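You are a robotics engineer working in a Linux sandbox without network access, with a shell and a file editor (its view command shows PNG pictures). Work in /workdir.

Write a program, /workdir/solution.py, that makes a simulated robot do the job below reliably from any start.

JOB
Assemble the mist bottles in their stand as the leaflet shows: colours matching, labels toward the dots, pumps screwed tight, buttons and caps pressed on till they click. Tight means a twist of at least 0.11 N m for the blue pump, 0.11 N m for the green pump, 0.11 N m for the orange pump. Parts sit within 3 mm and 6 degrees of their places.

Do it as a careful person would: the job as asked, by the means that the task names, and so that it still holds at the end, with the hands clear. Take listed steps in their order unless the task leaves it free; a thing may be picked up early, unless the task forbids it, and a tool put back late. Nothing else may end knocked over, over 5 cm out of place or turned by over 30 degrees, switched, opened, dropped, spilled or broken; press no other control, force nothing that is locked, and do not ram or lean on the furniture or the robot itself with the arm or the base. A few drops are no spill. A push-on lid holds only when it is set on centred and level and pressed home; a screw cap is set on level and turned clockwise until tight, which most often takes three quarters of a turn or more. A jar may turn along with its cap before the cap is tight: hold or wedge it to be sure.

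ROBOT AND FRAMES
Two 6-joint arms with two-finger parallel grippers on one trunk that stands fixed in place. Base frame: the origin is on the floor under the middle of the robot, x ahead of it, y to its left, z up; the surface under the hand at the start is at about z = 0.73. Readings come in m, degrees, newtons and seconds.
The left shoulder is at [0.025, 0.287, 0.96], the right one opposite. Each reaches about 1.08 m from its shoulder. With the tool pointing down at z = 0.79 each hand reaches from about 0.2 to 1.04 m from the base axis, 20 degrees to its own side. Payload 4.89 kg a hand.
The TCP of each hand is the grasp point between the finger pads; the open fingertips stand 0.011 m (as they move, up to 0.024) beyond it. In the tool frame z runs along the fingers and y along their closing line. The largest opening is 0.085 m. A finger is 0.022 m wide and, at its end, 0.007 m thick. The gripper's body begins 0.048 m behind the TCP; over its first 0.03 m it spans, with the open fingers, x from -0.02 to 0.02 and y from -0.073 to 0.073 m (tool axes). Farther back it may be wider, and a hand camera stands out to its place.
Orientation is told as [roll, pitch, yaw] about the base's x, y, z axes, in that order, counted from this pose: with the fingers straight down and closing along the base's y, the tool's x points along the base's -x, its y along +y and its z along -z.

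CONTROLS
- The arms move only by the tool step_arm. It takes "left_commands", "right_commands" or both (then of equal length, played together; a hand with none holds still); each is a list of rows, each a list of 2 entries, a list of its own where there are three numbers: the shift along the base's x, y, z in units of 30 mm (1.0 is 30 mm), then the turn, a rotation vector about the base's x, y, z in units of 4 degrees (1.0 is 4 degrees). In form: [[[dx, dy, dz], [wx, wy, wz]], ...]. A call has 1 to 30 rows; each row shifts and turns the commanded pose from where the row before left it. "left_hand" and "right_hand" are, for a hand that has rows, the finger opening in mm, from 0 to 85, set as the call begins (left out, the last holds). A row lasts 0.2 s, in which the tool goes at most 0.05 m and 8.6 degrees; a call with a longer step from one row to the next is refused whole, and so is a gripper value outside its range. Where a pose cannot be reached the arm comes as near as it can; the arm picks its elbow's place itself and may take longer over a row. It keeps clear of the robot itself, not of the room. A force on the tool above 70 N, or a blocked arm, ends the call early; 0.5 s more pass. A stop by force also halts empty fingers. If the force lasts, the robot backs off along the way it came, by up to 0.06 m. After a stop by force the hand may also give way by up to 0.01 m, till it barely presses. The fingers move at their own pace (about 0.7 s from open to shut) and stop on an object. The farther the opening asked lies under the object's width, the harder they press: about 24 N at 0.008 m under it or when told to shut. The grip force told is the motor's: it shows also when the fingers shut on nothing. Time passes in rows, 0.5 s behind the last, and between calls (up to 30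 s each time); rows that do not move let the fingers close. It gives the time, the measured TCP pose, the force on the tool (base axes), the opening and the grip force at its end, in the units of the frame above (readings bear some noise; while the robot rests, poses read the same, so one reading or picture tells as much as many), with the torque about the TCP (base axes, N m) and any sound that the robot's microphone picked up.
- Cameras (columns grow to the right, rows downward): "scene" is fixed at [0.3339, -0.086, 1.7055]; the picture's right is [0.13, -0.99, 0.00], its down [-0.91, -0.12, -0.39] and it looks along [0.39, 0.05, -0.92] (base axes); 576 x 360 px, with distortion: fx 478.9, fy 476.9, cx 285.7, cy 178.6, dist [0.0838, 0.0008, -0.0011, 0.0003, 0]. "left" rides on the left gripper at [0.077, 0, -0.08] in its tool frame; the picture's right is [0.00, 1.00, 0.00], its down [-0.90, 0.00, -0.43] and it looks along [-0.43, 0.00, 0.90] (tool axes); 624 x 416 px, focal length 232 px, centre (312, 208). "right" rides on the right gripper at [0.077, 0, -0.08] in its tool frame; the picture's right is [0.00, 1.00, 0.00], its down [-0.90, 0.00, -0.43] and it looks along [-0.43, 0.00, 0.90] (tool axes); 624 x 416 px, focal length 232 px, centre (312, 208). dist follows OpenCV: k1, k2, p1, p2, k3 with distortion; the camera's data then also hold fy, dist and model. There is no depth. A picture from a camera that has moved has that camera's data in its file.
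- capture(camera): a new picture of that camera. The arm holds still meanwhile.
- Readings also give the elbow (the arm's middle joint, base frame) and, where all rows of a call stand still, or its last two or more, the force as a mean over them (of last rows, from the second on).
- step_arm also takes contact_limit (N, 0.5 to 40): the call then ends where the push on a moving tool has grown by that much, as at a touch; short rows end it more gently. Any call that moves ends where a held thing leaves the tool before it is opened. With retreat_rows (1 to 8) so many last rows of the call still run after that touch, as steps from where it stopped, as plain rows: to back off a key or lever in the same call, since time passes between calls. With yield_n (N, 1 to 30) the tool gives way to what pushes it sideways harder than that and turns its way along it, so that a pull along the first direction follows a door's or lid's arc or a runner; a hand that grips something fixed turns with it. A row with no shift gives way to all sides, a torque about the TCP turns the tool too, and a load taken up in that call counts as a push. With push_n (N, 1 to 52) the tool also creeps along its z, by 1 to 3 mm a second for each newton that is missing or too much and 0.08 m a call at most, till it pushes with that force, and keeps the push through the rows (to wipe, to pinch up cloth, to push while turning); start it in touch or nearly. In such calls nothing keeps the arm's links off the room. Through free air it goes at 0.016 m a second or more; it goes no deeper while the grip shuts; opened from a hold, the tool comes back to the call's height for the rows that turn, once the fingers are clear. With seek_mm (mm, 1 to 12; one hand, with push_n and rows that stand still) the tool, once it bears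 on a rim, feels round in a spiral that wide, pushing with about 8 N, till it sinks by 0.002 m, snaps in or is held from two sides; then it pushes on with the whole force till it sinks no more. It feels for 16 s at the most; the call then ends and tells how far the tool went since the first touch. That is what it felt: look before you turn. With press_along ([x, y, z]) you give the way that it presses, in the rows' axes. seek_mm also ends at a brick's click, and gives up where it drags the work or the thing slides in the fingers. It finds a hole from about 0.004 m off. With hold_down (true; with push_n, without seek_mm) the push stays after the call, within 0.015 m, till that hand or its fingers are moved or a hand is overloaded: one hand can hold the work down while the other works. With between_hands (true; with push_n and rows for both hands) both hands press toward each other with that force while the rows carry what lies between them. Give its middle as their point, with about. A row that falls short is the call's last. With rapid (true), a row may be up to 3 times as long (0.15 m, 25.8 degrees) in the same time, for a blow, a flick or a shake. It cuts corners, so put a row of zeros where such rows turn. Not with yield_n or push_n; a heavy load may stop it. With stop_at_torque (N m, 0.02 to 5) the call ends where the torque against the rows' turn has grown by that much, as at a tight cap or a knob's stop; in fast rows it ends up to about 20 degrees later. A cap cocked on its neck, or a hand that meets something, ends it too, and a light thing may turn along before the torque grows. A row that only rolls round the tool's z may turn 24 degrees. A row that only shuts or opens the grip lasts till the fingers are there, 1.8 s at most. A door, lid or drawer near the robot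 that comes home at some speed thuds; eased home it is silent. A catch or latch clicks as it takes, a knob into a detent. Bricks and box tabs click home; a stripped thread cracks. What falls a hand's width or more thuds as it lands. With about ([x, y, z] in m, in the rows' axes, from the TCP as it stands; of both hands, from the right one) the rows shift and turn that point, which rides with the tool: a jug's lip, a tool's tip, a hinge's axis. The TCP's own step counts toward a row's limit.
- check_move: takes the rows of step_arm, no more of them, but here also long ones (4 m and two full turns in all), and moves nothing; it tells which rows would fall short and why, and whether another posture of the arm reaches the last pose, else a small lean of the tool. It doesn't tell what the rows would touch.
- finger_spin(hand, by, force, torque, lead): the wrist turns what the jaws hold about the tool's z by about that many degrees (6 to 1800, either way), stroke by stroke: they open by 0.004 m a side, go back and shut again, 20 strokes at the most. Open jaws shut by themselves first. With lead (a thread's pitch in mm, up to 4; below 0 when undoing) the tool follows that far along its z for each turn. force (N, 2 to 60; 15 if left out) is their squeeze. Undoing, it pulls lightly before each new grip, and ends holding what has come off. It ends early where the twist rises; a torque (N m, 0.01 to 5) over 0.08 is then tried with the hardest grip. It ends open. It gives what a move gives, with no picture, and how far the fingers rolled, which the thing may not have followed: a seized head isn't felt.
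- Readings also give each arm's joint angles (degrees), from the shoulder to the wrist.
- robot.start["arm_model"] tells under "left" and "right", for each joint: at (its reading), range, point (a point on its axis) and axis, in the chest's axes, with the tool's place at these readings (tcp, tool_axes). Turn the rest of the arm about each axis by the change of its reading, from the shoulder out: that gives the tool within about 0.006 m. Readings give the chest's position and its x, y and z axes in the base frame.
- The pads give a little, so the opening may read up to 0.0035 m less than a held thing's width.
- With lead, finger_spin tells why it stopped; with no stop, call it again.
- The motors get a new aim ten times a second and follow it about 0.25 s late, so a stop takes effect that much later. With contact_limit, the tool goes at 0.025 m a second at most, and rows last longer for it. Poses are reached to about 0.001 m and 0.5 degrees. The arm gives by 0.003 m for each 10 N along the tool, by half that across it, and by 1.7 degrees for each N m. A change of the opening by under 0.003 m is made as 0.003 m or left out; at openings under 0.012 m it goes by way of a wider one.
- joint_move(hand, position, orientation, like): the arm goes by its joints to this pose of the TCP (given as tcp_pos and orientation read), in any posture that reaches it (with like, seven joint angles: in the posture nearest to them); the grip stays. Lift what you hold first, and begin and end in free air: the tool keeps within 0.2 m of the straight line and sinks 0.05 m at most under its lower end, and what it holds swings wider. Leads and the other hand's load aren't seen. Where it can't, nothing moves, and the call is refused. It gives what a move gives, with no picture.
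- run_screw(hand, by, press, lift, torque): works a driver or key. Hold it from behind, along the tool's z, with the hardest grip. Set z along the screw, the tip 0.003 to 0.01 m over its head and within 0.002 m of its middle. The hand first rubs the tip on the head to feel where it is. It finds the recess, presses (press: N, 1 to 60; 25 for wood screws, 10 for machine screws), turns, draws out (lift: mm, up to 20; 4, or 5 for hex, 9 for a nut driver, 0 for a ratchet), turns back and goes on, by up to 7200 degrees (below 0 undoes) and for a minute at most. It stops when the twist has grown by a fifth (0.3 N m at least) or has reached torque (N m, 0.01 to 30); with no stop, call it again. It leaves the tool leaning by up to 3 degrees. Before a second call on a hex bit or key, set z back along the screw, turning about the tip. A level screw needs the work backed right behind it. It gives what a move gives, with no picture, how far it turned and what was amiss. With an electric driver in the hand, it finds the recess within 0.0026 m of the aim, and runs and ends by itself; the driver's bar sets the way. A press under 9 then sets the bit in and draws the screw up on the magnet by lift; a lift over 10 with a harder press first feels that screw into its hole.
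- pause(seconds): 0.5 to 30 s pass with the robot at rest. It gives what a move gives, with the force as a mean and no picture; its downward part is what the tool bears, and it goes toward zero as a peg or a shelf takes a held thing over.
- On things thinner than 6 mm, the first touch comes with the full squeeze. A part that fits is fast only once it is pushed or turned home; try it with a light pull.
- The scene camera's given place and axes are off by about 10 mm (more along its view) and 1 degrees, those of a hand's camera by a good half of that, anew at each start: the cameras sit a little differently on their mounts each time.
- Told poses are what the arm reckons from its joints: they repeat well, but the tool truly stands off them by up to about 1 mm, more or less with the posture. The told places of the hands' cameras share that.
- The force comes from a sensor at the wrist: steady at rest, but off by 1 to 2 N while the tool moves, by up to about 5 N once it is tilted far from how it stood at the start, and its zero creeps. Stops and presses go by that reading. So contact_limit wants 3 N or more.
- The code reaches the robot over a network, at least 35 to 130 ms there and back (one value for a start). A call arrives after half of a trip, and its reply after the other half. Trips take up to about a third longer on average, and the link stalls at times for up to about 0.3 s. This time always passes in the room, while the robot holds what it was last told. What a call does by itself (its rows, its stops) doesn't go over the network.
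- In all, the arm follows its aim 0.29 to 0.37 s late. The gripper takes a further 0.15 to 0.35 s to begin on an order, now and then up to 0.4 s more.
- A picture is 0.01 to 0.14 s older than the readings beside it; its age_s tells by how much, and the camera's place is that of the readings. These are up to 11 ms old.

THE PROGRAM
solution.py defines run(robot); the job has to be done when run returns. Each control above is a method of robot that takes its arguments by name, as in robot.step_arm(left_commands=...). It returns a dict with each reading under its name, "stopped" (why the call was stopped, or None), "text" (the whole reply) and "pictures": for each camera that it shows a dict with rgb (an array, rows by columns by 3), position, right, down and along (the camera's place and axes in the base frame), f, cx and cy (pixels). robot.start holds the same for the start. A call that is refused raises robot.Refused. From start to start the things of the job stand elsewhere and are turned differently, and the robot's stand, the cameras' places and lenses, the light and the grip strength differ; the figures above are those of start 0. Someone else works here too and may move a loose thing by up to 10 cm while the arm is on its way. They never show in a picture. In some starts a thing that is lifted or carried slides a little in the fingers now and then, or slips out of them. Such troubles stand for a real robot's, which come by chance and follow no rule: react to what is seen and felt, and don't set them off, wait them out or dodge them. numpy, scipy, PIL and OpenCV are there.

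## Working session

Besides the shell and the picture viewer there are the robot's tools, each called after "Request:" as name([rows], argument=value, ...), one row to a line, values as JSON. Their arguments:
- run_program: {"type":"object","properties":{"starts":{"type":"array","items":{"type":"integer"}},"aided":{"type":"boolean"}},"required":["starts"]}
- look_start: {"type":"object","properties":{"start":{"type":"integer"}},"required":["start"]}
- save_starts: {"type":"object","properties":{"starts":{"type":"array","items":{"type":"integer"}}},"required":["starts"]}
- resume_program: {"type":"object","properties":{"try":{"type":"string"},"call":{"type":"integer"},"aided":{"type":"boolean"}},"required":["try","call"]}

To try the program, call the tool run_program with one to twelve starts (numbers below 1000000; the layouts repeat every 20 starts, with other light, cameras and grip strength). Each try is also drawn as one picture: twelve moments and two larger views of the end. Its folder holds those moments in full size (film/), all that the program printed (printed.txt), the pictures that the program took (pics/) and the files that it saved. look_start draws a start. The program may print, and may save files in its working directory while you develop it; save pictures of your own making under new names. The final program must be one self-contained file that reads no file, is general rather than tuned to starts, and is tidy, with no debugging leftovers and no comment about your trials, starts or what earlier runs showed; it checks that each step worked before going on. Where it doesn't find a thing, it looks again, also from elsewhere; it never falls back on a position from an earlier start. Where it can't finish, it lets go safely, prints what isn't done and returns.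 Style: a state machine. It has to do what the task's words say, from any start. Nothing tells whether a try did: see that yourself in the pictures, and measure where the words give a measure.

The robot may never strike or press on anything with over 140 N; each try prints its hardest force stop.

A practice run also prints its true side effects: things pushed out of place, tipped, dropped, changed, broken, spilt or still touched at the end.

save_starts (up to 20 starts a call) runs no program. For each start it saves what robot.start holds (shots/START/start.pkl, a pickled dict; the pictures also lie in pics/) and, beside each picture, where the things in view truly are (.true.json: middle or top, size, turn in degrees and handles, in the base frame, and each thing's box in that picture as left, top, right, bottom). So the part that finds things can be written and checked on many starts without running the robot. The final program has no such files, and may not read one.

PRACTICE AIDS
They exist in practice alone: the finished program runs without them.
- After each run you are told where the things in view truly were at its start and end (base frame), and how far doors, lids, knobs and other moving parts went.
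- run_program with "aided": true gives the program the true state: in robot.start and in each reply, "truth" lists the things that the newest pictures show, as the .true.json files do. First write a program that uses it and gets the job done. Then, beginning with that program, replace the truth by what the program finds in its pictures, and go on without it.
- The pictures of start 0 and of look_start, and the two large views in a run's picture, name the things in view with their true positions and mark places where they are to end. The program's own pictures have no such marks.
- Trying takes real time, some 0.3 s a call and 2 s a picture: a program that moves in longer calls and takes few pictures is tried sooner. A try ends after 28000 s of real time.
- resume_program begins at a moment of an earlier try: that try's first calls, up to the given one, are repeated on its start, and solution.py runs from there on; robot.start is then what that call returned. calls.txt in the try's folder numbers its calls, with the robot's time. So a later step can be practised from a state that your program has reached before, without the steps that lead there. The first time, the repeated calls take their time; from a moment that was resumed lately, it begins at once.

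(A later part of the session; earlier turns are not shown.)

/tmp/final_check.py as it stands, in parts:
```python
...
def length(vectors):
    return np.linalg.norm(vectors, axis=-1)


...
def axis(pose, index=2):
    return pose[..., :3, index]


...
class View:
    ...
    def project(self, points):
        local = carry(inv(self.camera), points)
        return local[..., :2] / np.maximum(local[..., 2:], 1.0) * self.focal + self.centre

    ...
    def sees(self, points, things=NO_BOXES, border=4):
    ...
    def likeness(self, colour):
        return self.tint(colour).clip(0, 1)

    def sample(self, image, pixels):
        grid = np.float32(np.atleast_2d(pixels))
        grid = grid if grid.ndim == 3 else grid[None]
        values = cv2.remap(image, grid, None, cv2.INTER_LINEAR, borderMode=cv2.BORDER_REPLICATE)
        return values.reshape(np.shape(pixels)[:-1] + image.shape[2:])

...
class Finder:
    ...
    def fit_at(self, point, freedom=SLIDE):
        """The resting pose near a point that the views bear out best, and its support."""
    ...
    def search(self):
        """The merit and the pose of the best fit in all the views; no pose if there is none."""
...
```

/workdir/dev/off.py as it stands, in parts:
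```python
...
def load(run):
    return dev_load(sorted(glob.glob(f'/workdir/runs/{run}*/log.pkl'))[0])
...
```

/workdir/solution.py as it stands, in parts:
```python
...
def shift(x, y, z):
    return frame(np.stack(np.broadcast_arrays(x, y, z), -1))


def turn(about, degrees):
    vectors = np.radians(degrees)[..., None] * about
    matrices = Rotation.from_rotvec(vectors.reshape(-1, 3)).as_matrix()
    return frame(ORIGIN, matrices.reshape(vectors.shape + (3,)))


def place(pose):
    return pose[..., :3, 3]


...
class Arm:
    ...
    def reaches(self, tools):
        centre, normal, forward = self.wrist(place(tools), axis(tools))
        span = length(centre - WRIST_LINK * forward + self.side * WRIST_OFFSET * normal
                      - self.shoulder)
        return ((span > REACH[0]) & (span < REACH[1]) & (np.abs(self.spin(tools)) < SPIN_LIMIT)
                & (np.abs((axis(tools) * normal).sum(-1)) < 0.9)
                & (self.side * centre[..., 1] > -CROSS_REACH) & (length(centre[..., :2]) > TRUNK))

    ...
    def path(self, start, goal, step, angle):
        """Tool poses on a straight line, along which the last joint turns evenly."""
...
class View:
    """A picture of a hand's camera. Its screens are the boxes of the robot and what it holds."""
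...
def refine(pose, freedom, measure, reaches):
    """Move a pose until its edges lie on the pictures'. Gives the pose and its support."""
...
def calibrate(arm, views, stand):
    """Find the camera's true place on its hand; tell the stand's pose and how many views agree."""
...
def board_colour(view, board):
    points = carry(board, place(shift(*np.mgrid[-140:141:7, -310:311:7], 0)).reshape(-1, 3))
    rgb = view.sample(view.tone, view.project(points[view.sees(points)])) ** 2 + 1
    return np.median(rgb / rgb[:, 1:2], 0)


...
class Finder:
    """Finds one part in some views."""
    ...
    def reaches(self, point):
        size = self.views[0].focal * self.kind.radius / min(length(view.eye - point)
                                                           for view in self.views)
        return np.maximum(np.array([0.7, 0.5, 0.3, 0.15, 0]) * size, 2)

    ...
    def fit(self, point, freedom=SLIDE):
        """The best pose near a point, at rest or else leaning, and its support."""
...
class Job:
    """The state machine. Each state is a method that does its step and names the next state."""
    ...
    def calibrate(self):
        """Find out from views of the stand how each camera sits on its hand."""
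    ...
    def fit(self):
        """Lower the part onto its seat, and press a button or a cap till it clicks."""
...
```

View /tmp/m.png

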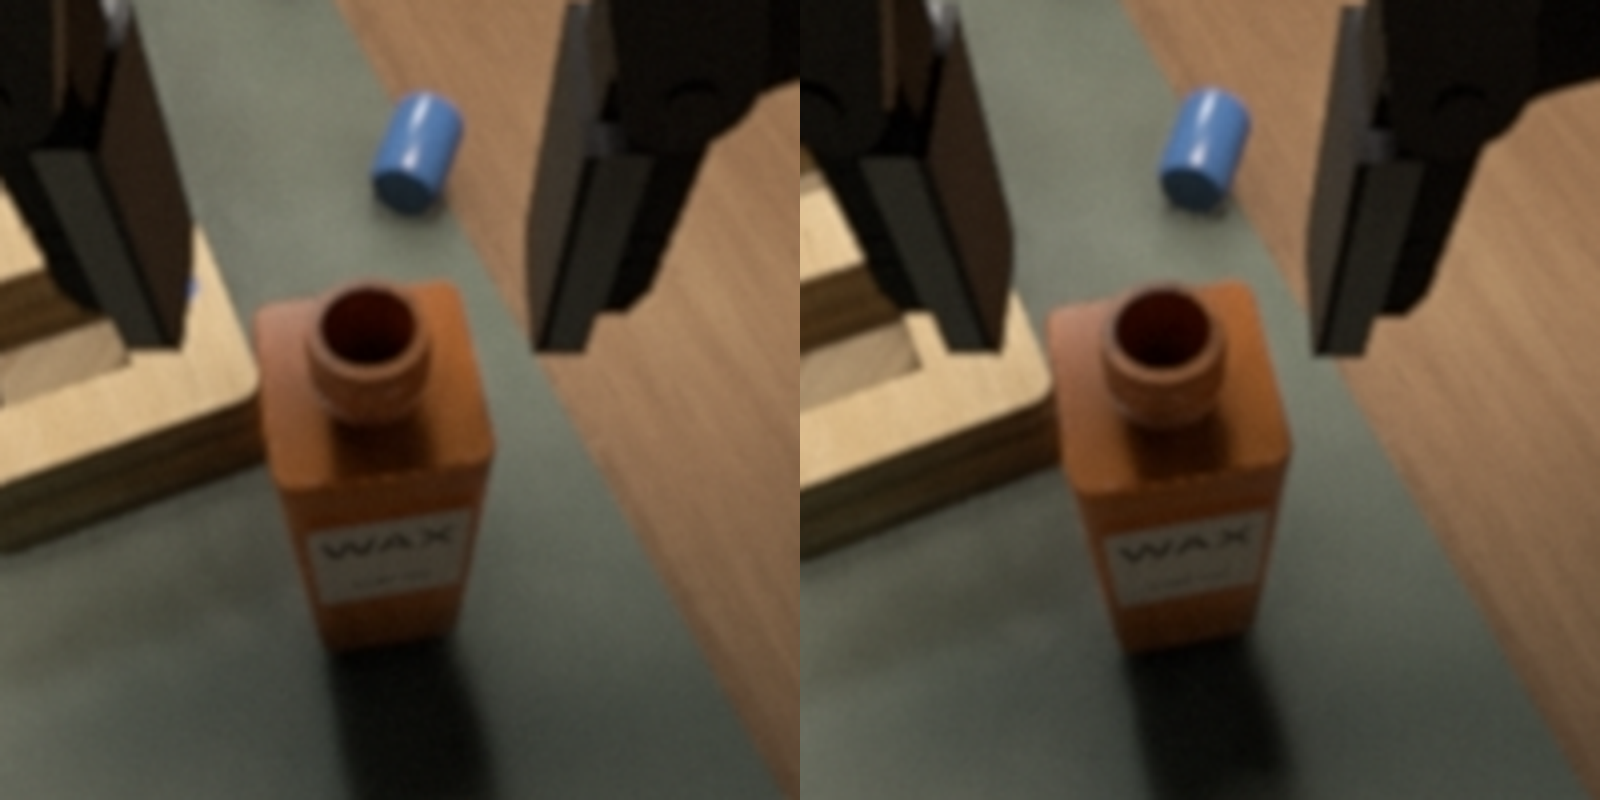

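```bash
cd /workdir/dev; cat src/60_parts.py
```

```text
# ------------------------------------------------------------------------------- finding the parts

BORNE_OUT, WELL_BORNE_OUT = 0.35, 0.5       # shares of a part's outline


def resting_poses(kind):
    """Ways in which a part can rest on a level surface through the origin."""
    lying = shift(0, 0, kind.radius) @ turn(Y, 90.0)
    standing = shift(0, 0, kind.half_length)
    if kind is PUMP:
        return list(turn(Z, np.arange(0, 360, 45.0)) @ lying)
    if kind is BOTTLE:
        return [*(turn(Z, np.arange(0, 90, 22.5)) @ standing),
                *(turn(Z, np.arange(0, 360, 30.0)) @ lying)]
    return [standing, *(turn(Z, np.arange(0, 180, 30.0)) @ lying)]


class Finder:
    """Finds one part in some views."""

    def __init__(self, world, part, views):
        self.world, self.part, self.kind, self.views = world, part, part.kind, views
        self.things = world.things([part])
        self.alike = world.same_colour(part)

    def measure(self, pose, reach):
        hulls = [carry(pose, hull) for hull in self.kind.hulls]
        return join([view.outline_edges(hulls, self.alike, reach, self.things, self.part.colour)
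                     for view in self.views])

    def fill(self, view, points):
        """How much of the part's colour a view shows at some points; None if it can't tell."""
        seen = view.sees(points, self.things)
        if seen.mean() < 0.7:
            return None
        return view.sample(view.likeness(self.part.colour), view.project(points[seen])).mean()

    def is_gone(self, pose):
        """Whether the newest view that shows a pose's place finds it empty."""
        points = carry(pose, self.kind.hulls[0] * 0.8)
        fills = [self.fill(view, points) for view in self.views
                 if length(view.eye - place(pose)) < 400]
        fills = [fill for fill in fills if fill is not None]
        return bool(fills) and fills[-1] < 0.25

    def ground(self, points):
        """The height of what a part would rest on at each point."""
        heights = self.world.height(points)
        for top in (self.world.board @ RACK[0], self.world.stand @ STAND):
            local = carry(inv(top), points)
            over = (np.abs(local[:, :2]) < 1).all(1) & (local[:, 2] > 1)
            heights[over] = top[2, 3] + top[2, 2]
        return heights

    def hints(self):
        """Places that patches of the right colour and size point to, with the views that agree."""
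        world, kind = self.world, self.kind
        levels = world.board[2, 3] + np.array([-BOARD_THICKNESS, 0, STAND_HEIGHT, 88])
        heights = {kind.radius, kind.half_length + 2}
        blobs = [view.blobs(self.part.colour, self.alike) for view in self.views]
        points = [np.zeros((0, 3))]
        for view, (middles, _) in zip(self.views, blobs):
            for level, height in itertools.product(levels, heights) if len(middles) else ():
                found = view.on_level(middles, level + height)
                points.append(found[np.abs(self.ground(found) - level) < 3])
        points = np.concatenate(points)
        local = carry(inv(world.board @ TABLE), points)
        points = points[(np.abs(local[:, :2]) < 1).all(1)]
        agree = np.zeros((len(points), len(self.views)))
        for index, (view, (middles, angles)) in enumerate(zip(self.views, blobs)):
            if not len(points):
                break
            away = length(points - view.eye)[:, None]
            miss = length(unit(points - view.eye)[:, None] - view.rays(middles)) * away
            areas = angles * away ** 2
            size = np.maximum(np.log(kind.areas[0] / areas), np.log(areas / kind.areas[1]))
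            match = np.exp(-(miss / (0.6 * kind.radius + 1)) ** 2 - (size.clip(0) / 0.5) ** 2)
            seen = view.sees(points, self.things) & (away[:, 0] < 550)
            agree[:, index] = seen * match.max(1, initial=0)
            likeness = cv2.dilate(view.likeness(self.part.colour), np.ones((7, 7)))
            empty = view.sample(likeness, view.project(points)) < 0.3
            agree[seen & empty & (agree[:, index] < 0.1), :index] *= 0.3
        hints = []
        for best in np.argsort(-agree.sum(1)):
            if agree[best].max() > 0.3 and all(length(points[best] - point) > 2 * kind.radius
                                               for point, _ in hints):
                views = [view for view, vote in zip(self.views, agree[best]) if vote > 0.15]
                hints.append((points[best], views))
        return hints[:3]

    def reaches(self, point):
        size = self.views[0].focal * self.kind.radius / min(length(view.eye - point)
                                                           for view in self.views)
        return np.maximum(np.array([0.7, 0.5, 0.3, 0.15, 0]) * size, 2)

    def settle(self, pose, freedom, reaches):
        """Refine a pose. It has no support if it ends up inside something."""
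        pose, backing = refine(pose, freedom, self.measure, reaches)
        loose = [part for part in self.world.parts if not part.mounted]
        gap = clearance(pose @ self.kind.boxes[None, :1], self.world.things(loose))[0]
        return pose, backing * (gap > -8)

    def fit_at(self, point, freedom=SLIDE):
        """The resting pose near a point that the views bear out best, and its support."""
        floor = shift(point[0], point[1], self.ground(point[None])[0])
        starts = [floor @ pose for pose in resting_poses(self.kind)]
        if self.kind is PUMP and floor[2, 3] > self.world.board[2, 3] + STAND_HEIGHT + 10:
            starts = [floor @ shift(0, 0, PUMP.half_length)]
        starts = [pose for pose in starts if pose[2, 3] > point[2] - 18] or starts
        reaches = self.reaches(point)
        fits = [self.settle(pose, SLIDE, reaches[:3]) for pose in starts]
        fits.sort(key=lambda fit: -fit[1])
        fits = [self.settle(pose, freedom, reaches[2:]) for pose, _ in fits[:3]]
        seat = self.world.seat(self.part)
        if length(place(seat) - point) < 25:
            fits += [refine(shift(0, 0, rise) @ seat, PERCH, self.measure, reaches[2:])
                     for rise in (0, 4, 8, 12)]
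        return max(fits, key=lambda fit: fit[1])

    def fit_leaning(self, point):
        """Like fit_at, for a part that may lean on something."""
        starts = frame(point) @ turn(Z, np.arange(0, 360, 45.0)) @ turn(Y, 55.0)
        if self.kind in (BOTTLE, PUMP):
            starts = [*starts, *(starts @ turn(Y, 60.0))]
        reaches = self.reaches(point)
        fits = [self.settle(pose, TUMBLE, np.repeat(reaches[:3], 2)) for pose in starts]
        return self.settle(max(fits, key=lambda fit: fit[1])[0], TUMBLE, reaches[2:])

    def fit(self, point, freedom=SLIDE):
        """The best pose near a point, at rest or else leaning, and its support."""
        pose, backing = self.fit_at(point, freedom)
        if 0.1 < backing < WELL_BORNE_OUT and len(self.views) > 1 and not self.part.laid:
            leaning, more = self.fit_leaning(point)
            if more > backing + 0.15:
                return leaning, more
        return pose, backing

    def follow(self, pose, rise=0.0):
        """Fit a pose that is nearly known. Gives it and its support, or None if it is hidden."""
        turns = self.kind.square or 5 < slant(pose) < 175
        if len(self.measure(pose, 2).weights) < 16:
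            return pose, None
        return refine(pose, np.diag([3, 3, rise, 0, 0, 5 * turns]), self.measure, (5, 3, 2, 2))

    def slide(self, pose, down):
        """How far a held part has clearly slid along a way from the pose that it should have."""
        closing = axis(self.views[0].tool, 1)
        freedom = np.zeros((4, 6))
        freedom[:3, :3] = 1.5 * down, 0.5 * np.cross(down, closing), 0.5 * closing
        freedom[3, 3:] = closing
        fits = [refine(frame(way * down) @ pose, freedom, self.measure, (4, 2))
                for way in range(-9, 22, 3)]
        fits = [(backing, place(found - pose) @ down) for found, backing in fits]
        unmoved = max([backing for backing, way in fits if abs(way) < 2.2], default=0.0)
        backing, way = max(fits)
        dev_note("load", unmoved, backing, way)
        return way if backing > max(unmoved + 0.1, 0.25) else 0.0

    def inspect(self):
        """Whether the part is seen to sit right on the stand, and its pose if it is there."""
        seat = self.part.pose
        pose, backing = self.follow(seat, rise=6.0)
        dev_note("inspect", self.part.name, place(pose - seat), backing)
        if backing is not None and backing < BORNE_OUT:
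            return False, None
        labelled = self.kind is not BOTTLE or self.label_mark(self.views[0], pose) > -0.2
        return labelled and pose[2, 3] - seat[2, 3] < 2.5, pose

    def search(self):
        """The merit and the pose of the best fit in all the views; no pose if there is none."""
        best, hints = (0.0, None), self.hints()
        for fit, (point, views) in itertools.product((Finder.fit_at, Finder.fit_leaning), hints):
            leaning = fit is Finder.fit_leaning
            if leaning and (best[0] > 0.5 or len(views) < 2):
                continue
            nearest = sorted(views, key=lambda view: length(view.eye - point))[:3]
            pose, backing = fit(Finder(self.world, self.part, nearest), point)
            raised = self.ground(point[None])[0] > self.world.board[2, 3] + 10
            usual = raised == (self.kind is PUMP) and not leaning
            merit = backing - 0.3 / len(views) + 0.15 * usual
            if merit > max(best[0], 0.35) and not self.is_gone(pose):
                best = merit, pose
        return best

    def face_colours(self, view, face, spots):
        """How squarely a view shows a face, and the colours at spots on it and which are seen."""
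        spots = carry(face, spots)
        return (ramp(axis(face) @ unit(view.eye - place(face)), 0.15, 0.4),
                view.sample(view.tone, view.project(spots)) ** 2 + 2, view.sees(spots, self.things))

    def label_mark(self, view, pose):
        """How clearly a view shows a bottle's label where a pose has it (1), or none there (-1)."""
        spots = shift(*np.meshgrid(np.add.outer(LABEL_SPAN, (-4, 4)), np.arange(-10, 11)), 0)
        face = pose @ turn(Y, -90.0) @ shift(0, 0, BOTTLE.radius)
        weight, rgb, seen = self.face_colours(view, face, place(spots))
        levels = np.log(rgb.min(-1))
        steps = [(levels[:, inside] - levels[:, outside])[seen[:, inside] & seen[:, outside]]
                 for inside, outside in ((1, 0), (2, 3))]
        clear = [ramp(np.median(step), 0.12, 0.42) if len(step) > 10 else 0.5 for step in steps]
        return weight * (2 * np.mean(clear) - 1)

    def hole_mark(self, view, pose):
        """The same for a button's or a cap's hole: no disc near its place is free of edges."""
        spokes = np.stack([ring(self.kind.bore - less, 0, 48) for less in np.linspace(0, 2, 9)], 1)
        discs = spokes + np.r_[[ORIGIN], ring(1, 0, 8)][:, None, None]
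        face = pose @ turn(Y, 180.0) @ shift(0, 0, self.kind.half_length)
        weight, rgb, seen = self.face_colours(view, face, np.concatenate(discs))
        seen = seen.reshape(discs.shape[:3]).all((0, 2))
        levels = uniform_filter1d(np.log(rgb.sum(-1)).reshape(discs.shape[:3]), 5, 1, mode="wrap")
        steps = np.abs(levels[:, seen, 4:] - levels[:, seen, :-4]).max(-1)
        clear = ramp(np.median(steps, 1).min(), 0.055, 0.135) if seen.mean() > 0.5 else 0.5
        return weight * (2 * clear - 1)

    def neck_mark(self, view, pose):
        """The same for the narrow end of a bottle or a pump."""
        body, neck = (carry(pose, hull) for hull in self.kind.hulls)
        spots = (neck + neck.mean(0)) / 2
        clear = view.outside(spots, body) & view.sees(spots, self.things)
        likeness = view.sample(view.likeness(self.part.colour), view.project(spots))
        return np.mean(clear * (2 * likeness - 1))

    def orient(self, pose):
        """Turn a pose so that the label, the hole or the neck is where the views show it.

        Gives the pose, how sure that is, and the directions from which a look would tell more.
        """
        flips = turn(Y, np.array([0.0, 180.0]))
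        if self.kind.bore:
            mark, facings = self.hole_mark, -axis(pose @ flips)
        elif slant(pose) > 20:
            mark, facings = self.neck_mark, np.cross(Z, axis(pose @ flips))
        elif self.kind is BOTTLE:
            flips = turn(Z, np.arange(0, 360, 90.0))
            mark, facings = self.label_mark, -axis(pose @ flips, 0)
        else:
            return pose, np.inf, np.zeros((0, 3))
        marks = np.zeros((len(self.views), len(flips)))
        for row, view in zip(marks, self.views):
            apparent = refine(pose, NUDGE, Finder(self.world, self.part, [view]).measure, (3, 2))[0]
            row[:] = [mark(view, apparent @ flip) for flip in flips]
        votes = marks.sum(0) + 0.2 * (np.arange(len(flips)) == 0)
        best, second = np.argsort(-votes)[:2]
        unseen = (np.abs(marks).sum(0) < 0.5) & (facings[:, 2] > -0.5)
        return pose @ flips[best], (marks[:, best] - marks[:, second]).sum(), facings[unseen]
```

```bash
cd /workdir/dev; sed -n 1,175p src/50_vision.py; grep -n "class Arm" -A32 src/40_arm.py
```

```text
# ------------------------------------------------------------------------------------------ vision

# Twists (shift, turn) along which a fit may move a pose, each as long as the doubt about it.
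SLIDE = np.diag([30.0, 30.0, 0.0, 0.0, 0.0, 30.0])
SLIDE_AND_RISE = np.diag([30.0, 30.0, 1.5, 0.0, 0.0, 30.0])
NUDGE = np.diag([1.0, 1.0, 0.5, 0.0, 0.0, 1.0])
ROAM = np.diag([30.0, 30.0, 6.0, 0.0, 0.0, 30.0])
TUMBLE = np.diag([30.0, 30.0, 5.0, 30.0, 30.0, 30.0])
PERCH = np.diag([1.0, 1.0, 6.0, 2.0, 2.0, 2.0])
MOUNT_DOUBT = np.diag([8.0, 8.0, 12.0, 1.0, 1.0, 1.0])

# points: model points; pulls: pixels across the edge for each mm that a point moves;
# offsets: pixels from the point to the edge that was found; weights: how clear that edge is
Edges = namedtuple("Edges", "points pulls offsets weights")


class View:
    """A picture of a hand's camera. Its screens are the boxes of the robot and what it holds."""

    def __init__(self, arm, picture, screens):
        self.arm, self.rgb = arm, picture["rgb"]
        axes = np.c_[picture["right"], picture["down"], picture["along"]]
        self.told = frame(1000 * np.array(picture["position"]),
                          Rotation.from_matrix(axes).as_matrix())
        self.focal = picture["f"]
        self.centre = np.array([picture["cx"], picture["cy"]]) - 0.5
        self.screens = np.concatenate([self.tool @ finger_boxes(arm.jaw_gap()), screens])
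        self.tone = cv2.GaussianBlur(np.sqrt(self.rgb.astype(np.float32)), (0, 0), 0.7)
        self.maps = {}

    def of_load(self, colour):
        """The view for finding a held part, which is not screened and may lie in deep shade."""
        view, level = copy.copy(self), self.tone.max(-1) + 0.1
        shade = ramp(np.median(level) / level, 1.4, 2.2)
        view.screens, view.maps = NO_BOXES, {colour: np.maximum(self.tint(colour), shade)}
        return view

    @property
    def tool(self):
        return frame(self.arm.offset) @ self.told @ inv(CAMERA)

    @property
    def camera(self):
        return frame(self.arm.offset) @ self.told @ self.arm.mount

    @property
    def eye(self):
        return place(self.camera)

    def project(self, points):
        local = carry(inv(self.camera), points)
        return local[..., :2] / np.maximum(local[..., 2:], 1.0) * self.focal + self.centre

    def rays(self, pixels):
        pixels = np.atleast_2d(pixels)
        local = np.c_[(pixels - self.centre) / self.focal, np.ones(len(pixels))]
        return unit(local) @ self.camera[:3, :3].T

    def on_level(self, pixels, z):
        rays = self.rays(pixels)
        return self.eye + rays * ((z - self.eye[2]) / np.minimum(rays[:, 2], -1e-3))[:, None]

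    def sees(self, points, things=NO_BOXES, border=4):
        pixels = self.project(points)
        size = np.array(self.rgb.shape[1::-1])
        seen = ((pixels > border) & (pixels < size - 1 - border)).all(-1)
        seen &= (points - self.eye) @ axis(self.camera) > 20
        boxes = np.concatenate([self.screens, things])
        seen[seen] = ~hidden(self.eye, points[seen], boxes)
        return seen

    def chroma(self):
        """Log ratios of red and of blue to green, both zero on the board."""
        balance = 1.0 if self.arm.board_colour is None else self.arm.board_colour
        rgb = self.tone ** 2 / np.float32(balance) + 4
        return np.log(rgb[..., 0] / rgb[..., 1]), np.log(rgb[..., 2] / rgb[..., 1])

    def tint(self, colour):
        """For each pixel, how far it leans to a part's colour or the board's: 1 is clearly so."""
        if not self.maps:
            red, blue = self.chroma()
            self.maps = {"blue": (blue - red / 2 - 0.1) / 0.4,
                         "green": (np.minimum(-red, 0.15 - blue) - 0.05) / 0.25,
                         "orange": (red - blue - 0.35) / 0.85,
                         "board": (1.4 - np.abs(red - blue) / 0.25).clip(0, 1)}
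        return self.maps[colour]

    def likeness(self, colour):
        return self.tint(colour).clip(0, 1)

    def sample(self, image, pixels):
        grid = np.float32(np.atleast_2d(pixels))
        grid = grid if grid.ndim == 3 else grid[None]
        values = cv2.remap(image, grid, None, cv2.INTER_LINEAR, borderMode=cv2.BORDER_REPLICATE)
        return values.reshape(np.shape(pixels)[:-1] + image.shape[2:])

    def edges(self, points, normals, reach, colour=None):
        """Look for an edge along each normal; with a colour, for one where that colour ends."""
        if not len(points):
            return Edges(points, points, np.zeros(0), np.zeros(0))
        steps = np.arange(-2 * round(reach) - 6, 2 * round(reach) + 7) / 2
        pixels = self.project(points)
        line = pixels[:, None] + steps[:, None] * normals[:, None]
        tone = self.sample(self.tone, line)
        contrast = length(np.roll(tone, -1, 1) - np.roll(tone, 1, 1))
        peak = (contrast >= np.roll(contrast, 1, 1)) & (contrast >= np.roll(contrast, -1, 1))
        clear = contrast / (contrast + 0.5) * ramp(contrast, 0.1, 0.3)
        if colour:
            tint = self.sample(self.tint(colour), line)
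            tint = uniform_filter1d(0.6 * tint.clip(0, 1) + 0.4 * tint.clip(-2, 2), 3, 1)
            clear = clear * ramp(np.roll(tint, 4, 1) - np.roll(tint, -4, 1), 0.05, 0.5)
        merit = peak * clear * np.exp(-0.5 * (steps / reach) ** 2)
        row, best = np.arange(len(points)), 6 + merit[:, 6:-6].argmax(1)
        low, top, high = (contrast[row, best + k] for k in (-1, 0, 1))
        offsets = steps[best] + np.clip(0.25 * (high - low) / (2 * top - low - high + 1e-6), -1, 1)
        pulls = np.stack([((self.project(points + 0.1 * way) - pixels) * normals).sum(1) * 10
                          for way in (X, Y, Z)], 1)
        return Edges(points, pulls, offsets, (peak * clear)[row, best])

    def line_edges(self, points, tangents, reach, things=NO_BOXES, colour=None):
        """Edges along model lines that run anticlockwise, seen from above, round their face."""
        seen = self.sees(points, things)
        points = points[seen]
        along = unit(self.project(points + tangents[seen]) - self.project(points))
        return self.edges(points, np.c_[-along[:, 1], along[:, 0]], reach, colour)

    def hull(self, points):
        """The outline of a convex solid: its corners, their pixels and the sides' normals."""
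        pixels = self.project(points)
        order = cv2.convexHull(np.float32(pixels), returnPoints=False)[:, 0]
        sides = unit(np.roll(pixels[order], -1, 0) - pixels[order])
        return points[order], pixels[order], np.c_[sides[:, 1], -sides[:, 0]]

    def outside(self, points, solid):
        """Whether points show clear of the outline of a convex solid."""
        _, pixels, normals = self.hull(solid)
        return ((self.project(points)[:, None] - pixels) * normals).sum(-1).max(1) > 1.5

    def outline_edges(self, hulls, alike, reach, things, colour):
        """Edges along the outline of some convex solids, but not before others of their colour."""
        found = []
        for hull in hulls:
            points, pixels, normals = self.hull(hull)
            way = np.r_[0, np.cumsum(length(np.roll(pixels, -1, 0) - pixels))]
            at = np.arange(0.5, way[-1], max(way[-1] / 64, 2.0))
            side = np.searchsorted(way, at) - 1
            share = ((at - way[side]) / np.diff(way)[side])[:, None]
            points = (1 - share) * points[side] + share * np.roll(points, -1, 0)[side]
            keep = self.sees(points, things)
            for other in hulls + alike:
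                if other is not hull:
                    keep &= self.outside(points, other)
            found.append(self.edges(points[keep], normals[side][keep], reach, colour))
        return join(found)

    def blobs(self, colour, without=()):
        """Middle pixels and solid angles of the patches of a colour, but for the given solids."""
        mask = np.uint8(self.likeness(colour) > 0.55)
        for points in without:
            pixels = np.int32(np.clip(self.hull(points)[1], -5000, 5000).round())
            cv2.fillConvexPoly(mask, pixels, 0)
            cv2.polylines(mask, [pixels], True, 0, 5)
        middles, areas = np.zeros((0, 2)), []
        for contour in cv2.findContours(mask, cv2.RETR_EXTERNAL, cv2.CHAIN_APPROX_SIMPLE)[0]:
            hull = cv2.convexHull(contour)
            moments = cv2.moments(hull)
            if moments["m00"] > 15:
                middles = np.r_[middles, [(moments["m10"], moments["m01"])] / np.r_[moments["m00"]]]
                areas.append(moments["m00"] + cv2.arcLength(hull, True) / 2)
        return middles, areas * (self.rays(middles) @ axis(self.camera)) ** 3 / self.focal ** 2


def join(edge_sets):
    return Edges(*map(np.concatenate, zip(*edge_sets)))

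34:class Arm:
35-    """One arm with its hand and camera: where it can go, and the commands that take it there."""
36-
37-    def __init__(self, robot, name):
38-        self.robot, self.name = robot, name
39-        self.side = 1 if name == "left" else -1
40-        self.shoulder = 1000 * np.array(robot.start["chest position"]) + (60, 420 * self.side, 0)
41-        self.reply = robot.start
42-        self.offset = np.zeros(3)     # makes the places of its camera agree with the other arm's
43-        self.bias = np.zeros(3)       # of the told TCP against the one that the pictures imply
44-        self.aim = self.measured()
45-        self.opening = FULL_OPENING
46-        self.mount = np.eye(4)        # the true camera in the frame of the told one
47-        self.board_colour = None
48-        self.load = None              # the part in the hand
49-        self.hold = None              # its pose in the tool frame
50-        self.way_out = None           # where to back off to while the hand is among things
51-        self.clicked = False          # whether the part in the hand has been heard to click
52-        self.sunk = 0.0               # how far a push has left the commanded pose under the tool
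53-        self.jolts = 0                # stops by force
54-
55-    def read(self, name):
56-        return np.array(self.reply[f"{self.name}_{name}"], float)
57-
58-    def measured(self):
59-        roll, pitch, yaw = self.read("orientation")
60-        return tool_pose(1000 * self.read("tcp_pos") - self.bias, yaw, pitch, roll)
61-
62-    def jaw_gap(self):
63-        return 1000 * float(self.read("opening"))
64-
65-    def wrist(self, positions, fingers):
66-        """The wrist's centre, the normal of the arm's plane and the middle wrist joint's axis."""
```

```bash
cd /workdir/dev; sed -n 175,215p src/50_vision.py; grep -n "class World" -A30 src/30_things.py; grep -n "^BOTTLE\|^class Kind" -A8 src/30_things.py | head -60
```

```text
def leverage(edges, pivot):
    """Pixels across each edge for a shift by 1 mm and for a turn by 1 degree about the pivot."""
    return np.c_[edges.pulls, np.radians(np.cross(edges.points - pivot, edges.pulls))]


def solve(slopes, edges, reach, moved):
    """The robust least-squares step, in units of doubt, after those already moved."""
    step = np.zeros(len(moved))
    for scale in np.array([0.6, 0.4, 0.25, 0.25]) * reach:
        weights = edges.weights / (1 + ((edges.offsets - slopes @ step) / scale) ** 2) ** 2
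        step = np.linalg.solve(slopes.T @ (weights[:, None] * slopes) + np.eye(len(step)),
                               slopes.T @ (weights * edges.offsets) - moved)
    return step


def support(edges):
    """The share of a model's edges that the pictures bear out."""
    slack = np.hypot(0.5, 0.45 * length(edges.pulls))
    fits = ramp(edges.weights, 0.05, 0.3) * np.exp(-0.5 * (edges.offsets / slack) ** 2)
    return fits.sum() / (len(fits) + 5)


def refine(pose, freedom, measure, reaches):
    """Move a pose until its edges lie on the pictures'. Gives the pose and its support."""
    moved = np.zeros(len(freedom))
    for reach in reaches:
        edges = measure(pose, reach)
        step = solve(leverage(edges, place(pose)) @ freedom.T, edges, reach, moved)
        pose, moved = twisted(pose, step @ freedom), moved + step
    return pose, support(measure(pose, 2))


def rectangle(x, y, half, margin, count):
    """Points and tangents along a level rectangle, anticlockwise, but for its corners."""
    points, tangents = [], []
    for normal in (X, Y, -X, -Y):
        tangent = np.cross(Z, normal)
        along = np.linspace(-1, 1, count) * (np.abs(tangent[:2]) @ half - margin)
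        points.append((x, y, 0) + normal * np.r_[half, 0] + along[:, None] * tangent)
97:class World:
98-    """What is known of the board, the stand and the parts."""
99-
100-    def __init__(self):
101-        self.board = None
102-        self.stand = None
103-        self.slots = {}
104-        self.parts = [Part(kind, colour) for kind in KINDS for colour in COLOURS]
105-
106-    def missing(self):
107-        return [part for part in self.parts
108-                if part.pose is None and not part.held and part.attempts < MAX_ATTEMPTS]
109-
110-    def due(self, kind):
111-        """The parts of a kind that are still to be done and have something to go on."""
112-        unready = {part.colour for part in self.parts
113-                   if KINDS.index(part.kind) < KINDS.index(kind) and not part.done}
114-        return [part for part in self.parts if part.kind is kind and not part.done
115-                and part.colour not in unready and part.attempts < MAX_ATTEMPTS]
116-
117-    def seat(self, part):
118-        rise = THREAD_TRAVEL if part.kind is PUMP and not part.done else 0.0
119-        return self.stand @ shift(POCKET_X, self.slots[part.colour], part.kind.seat + rise)
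120-
121-    def is_perched(self, part, pose):
122-        """Whether a button or a cap in this pose bears on what it is to go on."""
123-        local = inv(self.seat(part)) @ pose
124-        return (part.kind.bore and slant(local) < 25 and length(local[:2, 3]) < 10
125-                and -12 < local[2, 3] < part.kind.entry + 3)
126-
127-    def set_stand(self, pose):
48:class Kind:
49-    """A kind of part. Its frame lies in the middle of the body that the fingers take, z up as
50-    assembled and a bottle's label toward -x.
51-
52-    pieces: half width, bottom and top of the body and of what is on it
53-    hulls: corner points of the convex solids that show its colour
54-    areas: the least and the greatest area of their outline
55-    seat: height of the frame over the stand's top when assembled
56-    entry: height over the seat at which the part is clear of what takes it
--
69:BOTTLE = Kind("bottle", [(17.5, -46, 46), (10, 46, 60)],
70-              [rounded_block(17.4, 2.5, 46), barrel(9.3, 46, 60, 0.3)], (1225, 4900),
71-              seat=18.0, entry=28.0, grip=(33.0, 9.5), square=True)
72-PUMP = Kind("pump", [(12.8, -9, 9), (8.75, 9, 18), (2.5, 18, 26), (1.5, -89, -9)],
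73-            [barrel(12.7, -9, 9, 0.8), barrel(8.2, 9, 18, 0.8)], (500, 750),
74-            seat=73.5, entry=94.0, grip=(0.0, 7.0))
75-BUTTON = Kind("button", [(7, -7, 7)], [barrel(6.9, -7, 7, 0.7)], (154, 250),
76-              seat=99.0, entry=8.0, grip=(0.0, 4.5), bore=2.7)
77-CAP = Kind("cap", [(11, -14.5, 14.5)], [barrel(10.9, -14.4, 14.4, 1.1)], (380, 740),
```

```bash
cd /workdir/dev; cat > un.py <<'EOF'
"""Offline access to unaided runs (no logs): rebuild views from the saved pictures."""
import sys,glob,os,json,pickle,importlib.util
import numpy as np
from PIL import Image
def module(path='/workdir/solution.py'):
    spec=importlib.util.spec_from_file_location('sol',path); S=importlib.util.module_from_spec(spec); spec.loader.exec_module(S); return S
class R: pass
def truth(start):
    things={}
    for p in sorted(glob.glob(f'/workdir/shots/{start%20}/pics/*.true.json')):
        for t in json.load(open(p))['things']: things.setdefault(t['name'],t)
    return things
def pics(d):
    ps=[p for p in glob.glob(d+'/pics/*.json') if 'true' not in p and 'scene' not in p]
    return sorted(ps,key=lambda p:int(os.path.basename(p).split('_')[0]))
def setup(S,d,start):
    r=R(); r.start=pickle.load(open(f'/workdir/shots/{start%20}/start.pkl','rb'))
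    job=S.Job(r); T=truth(start)
    def view(p,opening=85.0):
        j=json.load(open(p)); j['rgb']=np.array(Image.open(p[:-5]+'.png').convert('RGB'))
        arm=job.arms['right' in os.path.basename(p)]
        arm.reply=dict(arm.reply); arm.reply[arm.name+'_opening']=opening/1000
        return S.View(arm,j,S.NO_BOXES)
    ps=[p for p in pics(d) if int(os.path.basename(p).split('_')[0])>0]
    w=job.world
    b=np.array(T['mist bottle board']['centre'])*1000
    w.board=S.shift(b[0],b[1],742.0); w.stand=S.shift(b[0]-46,b[1],778.0)
    vs=[view(p) for p in ps[:14]]
    for v in vs[:2]: v.arm.board_colour=S.board_colour(v,w.board)
    for arm in job.arms:
        stand,n=S.calibrate(arm,[v for v in vs if v.arm is arm],w.stand)
        arm.offset=arm.offset+S.place(w.stand)-S.place(stand)
    for v in vs: v.maps={}
    w.slots={'blue':62.,'green':0.,'orange':-62.}
    return job,view,T
EOF
cat > t119.py <<'EOF'
from un import *
S=module(); d='/workdir/runs/036_start119'
job,view,T=setup(S,d,119); w=job.world
part=[p for p in w.parts if p.name=='orange bottle'][0]
yaw=lambda p:(np.degrees(np.arctan2(p[1,0],p[0,0]))+45)%90-45
true=S.shift(569,237,788)@S.turn(S.Z,167.0)
for names,op in ((['043'],40),(['046'],40),(['043','046'],40),(['052','055'],40),(['050'],52),(['057'],46)):
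    vs=[view(f'{d}/pics/{n}_left.json',op) for n in names]
    f=S.Finder(w,part,vs)
    pose,b=f.fit(S.place(true),S.SLIDE_AND_RISE)
    p2,b2=S.refine(true,S.SLIDE_AND_RISE,f.measure,(2,2))
    p3,b3=S.refine(pose,S.SLIDE_AND_RISE,f.measure,(2,)*6)
    print(names,'fit',S.place(pose).round(1),round(yaw(pose),1),round(b,2),'| from truth',S.place(p2).round(1),round(yaw(p2),1),round(b2,2),'| more',round(yaw(p3),1),round(b3,2), f.reaches(S.place(true)).round(1))
EOF
python t119.py
```

```text
['043'] fit [570.6 239.  787.2] -15.2 0.82 | from truth [570.5 238.9 787.2] -15.2 0.82 | more -16.4 0.82 [14.2 10.1  6.1  3.   2. ]
['046'] fit [566.3 236.8 785.8] -17.6 0.58 | from truth [566.6 236.7 787. ] -12.5 0.57 | more -13.8 0.65 [14.4 10.3  6.2  3.1  2. ]
['043', '046'] fit [569.3 238.5 787.9] -22.6 0.63 | from truth [569.6 238.  787.8] -13.7 0.57 | more -22.7 0.63 [14.4 10.3  6.2  3.1  2. ]
['052', '055'] fit [569.6 238.6 787.7] -23.8 0.6 | from truth [569.9 237.8 787.7] -12.1 0.57 | more -23.9 0.6 [14.7 10.5  6.3  3.1  2. ]
['050'] fit [568.4 236.9 787.2] -12.3 0.47 | from truth [568.7 237.  787.8] -12.8 0.43 | more -12.2 0.5 [15.1 10.8  6.5  3.2  2. ]
['057'] fit [568.7 237.3 787.1] -12.8 0.46 | from truth [569.  237.4 787.7] -13.1 0.43 | more -13.0 0.46 [15.1 10.8  6.5  3.2  2. ]
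```

```bash
cd /workdir/dev; cat > t106.py <<'EOF'
from un import *
from PIL import ImageDraw
S=module(); d='/workdir/runs/035_start106'
job,view,T=setup(S,d,106); w=job.world
P=np.array([791,-408,744.5])
part=[p for p in w.parts if p.name=='green cap'][0]
tiles=[]
for p in pics(d):
    v=view(p)
    n=int(os.path.basename(p).split('_')[0])
    if n==0 or n>470: continue
    if v.sees(P[None])[0] or (np.abs(v.project(P[None])[0]-(312,208))<(312,208)).all() and (P-v.eye)@S.axis(v.camera)>20:
        u=v.project(P[None])[0]
        f=S.Finder(w,part,[v])
        pose,b=f.fit_at(P)
        like=v.sample(v.likeness('green'),u[None])[0]
        m,pose2=f.search()
        print(n,os.path.basename(p)[-10:-5],'dist',round(float(S.length(v.eye-P))),'px',u.round(),'sees',v.sees(P[None],w.things())[0],'like',round(float(like),2),'fit',round(b,2),'search',round(m,2),None if pose2 is None else S.place(pose2).round())
        im=Image.fromarray(v.rgb).crop((u[0]-40,u[1]-40,u[0]+40,u[1]+40)).resize((200,200),Image.LANCZOS)
        ImageDraw.Draw(im).text((3,3),str(n),fill=(255,255,0)); tiles.append(im)
out=Image.new('RGB',(1800,200*((len(tiles)+8)//9)))
for i,t in enumerate(tiles): out.paste(t,((i%9)*200,(i//9)*200))
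out.save('/tmp/m.png')
print([os.path.basename(p)[:-5] for p in pics(d)][:50])
EOF
python t106.py; grep -n "MAX_ATTEMPTS =" src/*.py
```

```text
2 _left dist 868 px [ 34. 285.] sees False like 0.0 fit 0.0 search 0.0 None
4 right dist 575 px [239. 290.] sees True like 0.97 fit 0.44 search 0.0 None
9 _left dist 448 px [137. 222.] sees False like 0.0 fit 0.56 search 0.0 None
17 _left dist 551 px [312. 280.] sees False like 0.0 fit 0.0 search 0.0 None
19 _left dist 626 px [514. 315.] sees False like 0.0 fit 0.4 search 0.0 None
26 right dist 569 px [ 13. 225.] sees False like 0.0 fit 0.03 search 0.0 None
29 right dist 385 px [ 92. 295.] sees False like 0.0 fit 0.05 search 0.0 None
31 right dist 501 px [305. 355.] sees False like 0.0 fit 0.0 search 0.0 None
42 right dist 268 px [332. 174.] sees True like 1.0 fit 0.31 search 0.0 None
46 _left dist 891 px [ 96. 408.] sees False like 0.0 fit 0.0 search 0.0 None
50 right dist 404 px [160. 339.] sees False like 0.0 fit 0.0 search 0.0 None
58 _left dist 992 px [ 40. 160.] sees True like 0.0 fit 0.43 search 0.0 None
62 right dist 312 px [199. 229.] sees True like 1.0 fit 0.38 search 0.0 None
77 _left dist 600 px [269. 415.] sees False like 0.0 fit 0.0 search 0.0 None
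85 _left dist 450 px [ 94. 301.] sees False like 0.0 fit 0.0 search 0.0 None
106 _left dist 529 px [409. 384.] sees False like 0.0 fit 0.0 search 0.0 None
114 _left dist 814 px [434. 327.] sees False like 0.0 fit 0.0 search 0.0 None
141 right dist 323 px [220. 101.] sees True like 0.84 fit 0.66 search 0.51 [ 792. -413.  741.]
143 right dist 282 px [125.  46.] sees True like 1.0 fit 0.62 search 0.0 None
147 right dist 245 px [75. 34.] sees False like 0.0 fit 0.63 search 0.0 None
151 right dist 521 px [ 49. 207.] sees False like 0.0 fit 0.0 search 0.0 None
159 right dist 516 px [ 89. 114.] sees False like 0.0 fit 0.0 search 0.0 None
176 right dist 234 px [108.  45.] sees True like 1.0 fit 0.43 search 0.4 [ 791. -409.  744.]
178 right dist 281 px [246. 125.] sees True like 0.89 fit 0.46 search 0.0 None
181 right dist 314 px [254. 271.] sees False like 0.0 fit 0.0 search 0.0 None
185 right dist 283 px [247. 299.] sees False like 0.0 fit 0.0 search 0.0 None
188 right dist 482 px [ 91. 217.] sees False like 0.0 fit 0.0 search 0.0 None
196 right dist 516 px [ 90. 112.] sees False like 0.0 fit 0.0 search 0.0 None
213 right dist 219 px [196.  89.] sees True like 1.0 fit 0.52 search 0.36 [ 792. -408.  744.]
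217 right dist 274 px [246. 222.] sees True like 1.0 fit 0.37 search 0.0 None
222 right dist 237 px [233. 246.] sees True like 1.0 fit 0.44 search 0.0 None
233 right dist 516 px [ 91. 113.] sees False like 0.0 fit 0.0 search 0.0 None
254 right dist 402 px [396. 263.] sees False like 0.0 fit 0.0 search 0.0 None
274 right dist 337 px [173. 301.] sees False like 0.7 fit 0.0 search 0.0 None
278 right dist 348 px [132. 374.] sees False like 0.0 fit 0.0 search 0.0 None
286 right dist 444 px [ 51. 239.] sees False like 0.0 fit 0.0 search 0.0 None
295 right dist 379 px [264. 319.] sees True like 0.0 fit 0.2 search 0.0 None
297 right dist 327 px [250. 309.] sees True like 0.0 fit 0.18 search 0.0 None
299 right dist 236 px [547. 255.] sees True like 0.66 fit 0.58 search 0.45 [ 813. -424.  741.]
301 right dist 343 px [239. 395.] sees False like 0.0 fit 0.0 search 0.0 None
320 right dist 343 px [296. 328.] sees False like 1.0 fit 0.33 search 0.0 None
326 right dist 275 px [268. 133.] sees True like 1.0 fit 0.39 search 0.0 None
332 _left dist 944 px [ 70. 245.] sees True like 0.0 fit 0.0 search 0.0 None
335 right dist 294 px [236. 156.] sees True like 1.0 fit 0.31 search 0.0 None
337 right dist 493 px [251. 328.] sees False like 0.0 fit 0.16 search 0.0 None
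340 _left dist 751 px [ 83. 113.] sees True like 0.78 fit 0.66 search 0.0 None
342 _left dist 938 px [ 32. 209.] sees False like 0.0 fit 0.0 search 0.0 None
345 right dist 312 px [198. 228.] sees True like 1.0 fit 0.39 search 0.0 None
352 right dist 312 px [199. 229.] sees True like 1.0 fit 0.38 search 0.0 None
356 right dist 464 px [383. 267.] sees False like 0.0 fit 0.0 search 0.0 None
359 right dist 485 px [ 58. 145.] sees False like 0.0 fit 0.0 search 0.0 None
363 right dist 454 px [ 20. 151.] sees False like 0.0 fit 0.58 search 0.0 None
365 right dist 483 px [ 57. 144.] sees False like 0.0 fit 0.0 search 0.0 None
367 right dist 375 px [179. 276.] sees False like 0.64 fit 0.43 search 0.0 None
375 right dist 354 px [175. 213.] sees True like 0.72 fit 0.49 search 0.38 [ 803. -416.  744.]
379 right dist 367 px [132. 375.] sees False like 0.0 fit 0.0 search 0.0 None
396 right dist 265 px [127. 277.] sees True like 0.66 fit 0.56 search 0.42 [ 816. -426.  741.]
400 right dist 292 px [348. 317.] sees False like 0.0 fit 0.27 search 0.0 None
404 right dist 267 px [358. 356.] sees False like 0.0 fit 0.0 search 0.0 None
406 right dist 294 px [351. 317.] sees False like 0.0 fit 0.41 search 0.0 None
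408 right dist 357 px [231. 356.] sees False like 0.0 fit 0.0 search 0.0 None
415 right dist 333 px [230. 307.] sees True like 0.0 fit 0.28 search 0.0 None
428 right dist 344 px [205. 253.] sees True like 0.66 fit 0.57 search 0.41 [ 804. -414.  744.]
435 right dist 319 px [192. 289.] sees False like 0.53 fit 0.0 search 0.0 None
439 right dist 332 px [161. 363.] sees False like 0.0 fit 0.0 search 0.0 None
446 right dist 450 px [ 59. 234.] sees False like 0.0 fit 0.0 search 0.0 None
456 right dist 112 px [194. 179.] sees True like 1.0 fit 0.65 search 0.5 [ 792. -408.  744.]
458 right dist 118 px [425. 176.] sees True like 0.99 fit 0.66 search 0.52 [ 790. -407.  744.]
461 right dist 116 px [183. 189.] sees True like 0.78 fit 0.41 search 0.0 None
463 right dist 160 px [307. 223.] sees True like 0.95 fit 0.57 search 0.41 [ 790. -406.  744.]
467 right dist 124 px [306. 272.] sees True like 0.85 fit 0.51 search 0.0 None
469 right dist 160 px [308. 227.] sees True like 0.0 fit 0.26 search 0.38 [ 802. -433.  744.]
['000_left', '000_right', '002_left', '004_right', '009_left', '012_left', '014_left', '017_left', '019_left', '022_left', '026_right', '029_right', '031_right', '034_right', '036_right', '039_right', '042_right', '046_left', '050_right', '054_left', '058_left', '062_right', '064_right', '068_left', '071_left', '073_left', '077_left', '081_left', '085_left', '092_left', '095_left', '098_left', '103_left', '106_left', '114_left', '117_left', '120_left', '125_left', '128_left', '135_left', '139_right', '141_right', '143_right', '147_right', '151_right', '159_right', '176_right', '178_right', '181_right', '185_right']
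src/30_things.py:30:MAX_ATTEMPTS = 16
```

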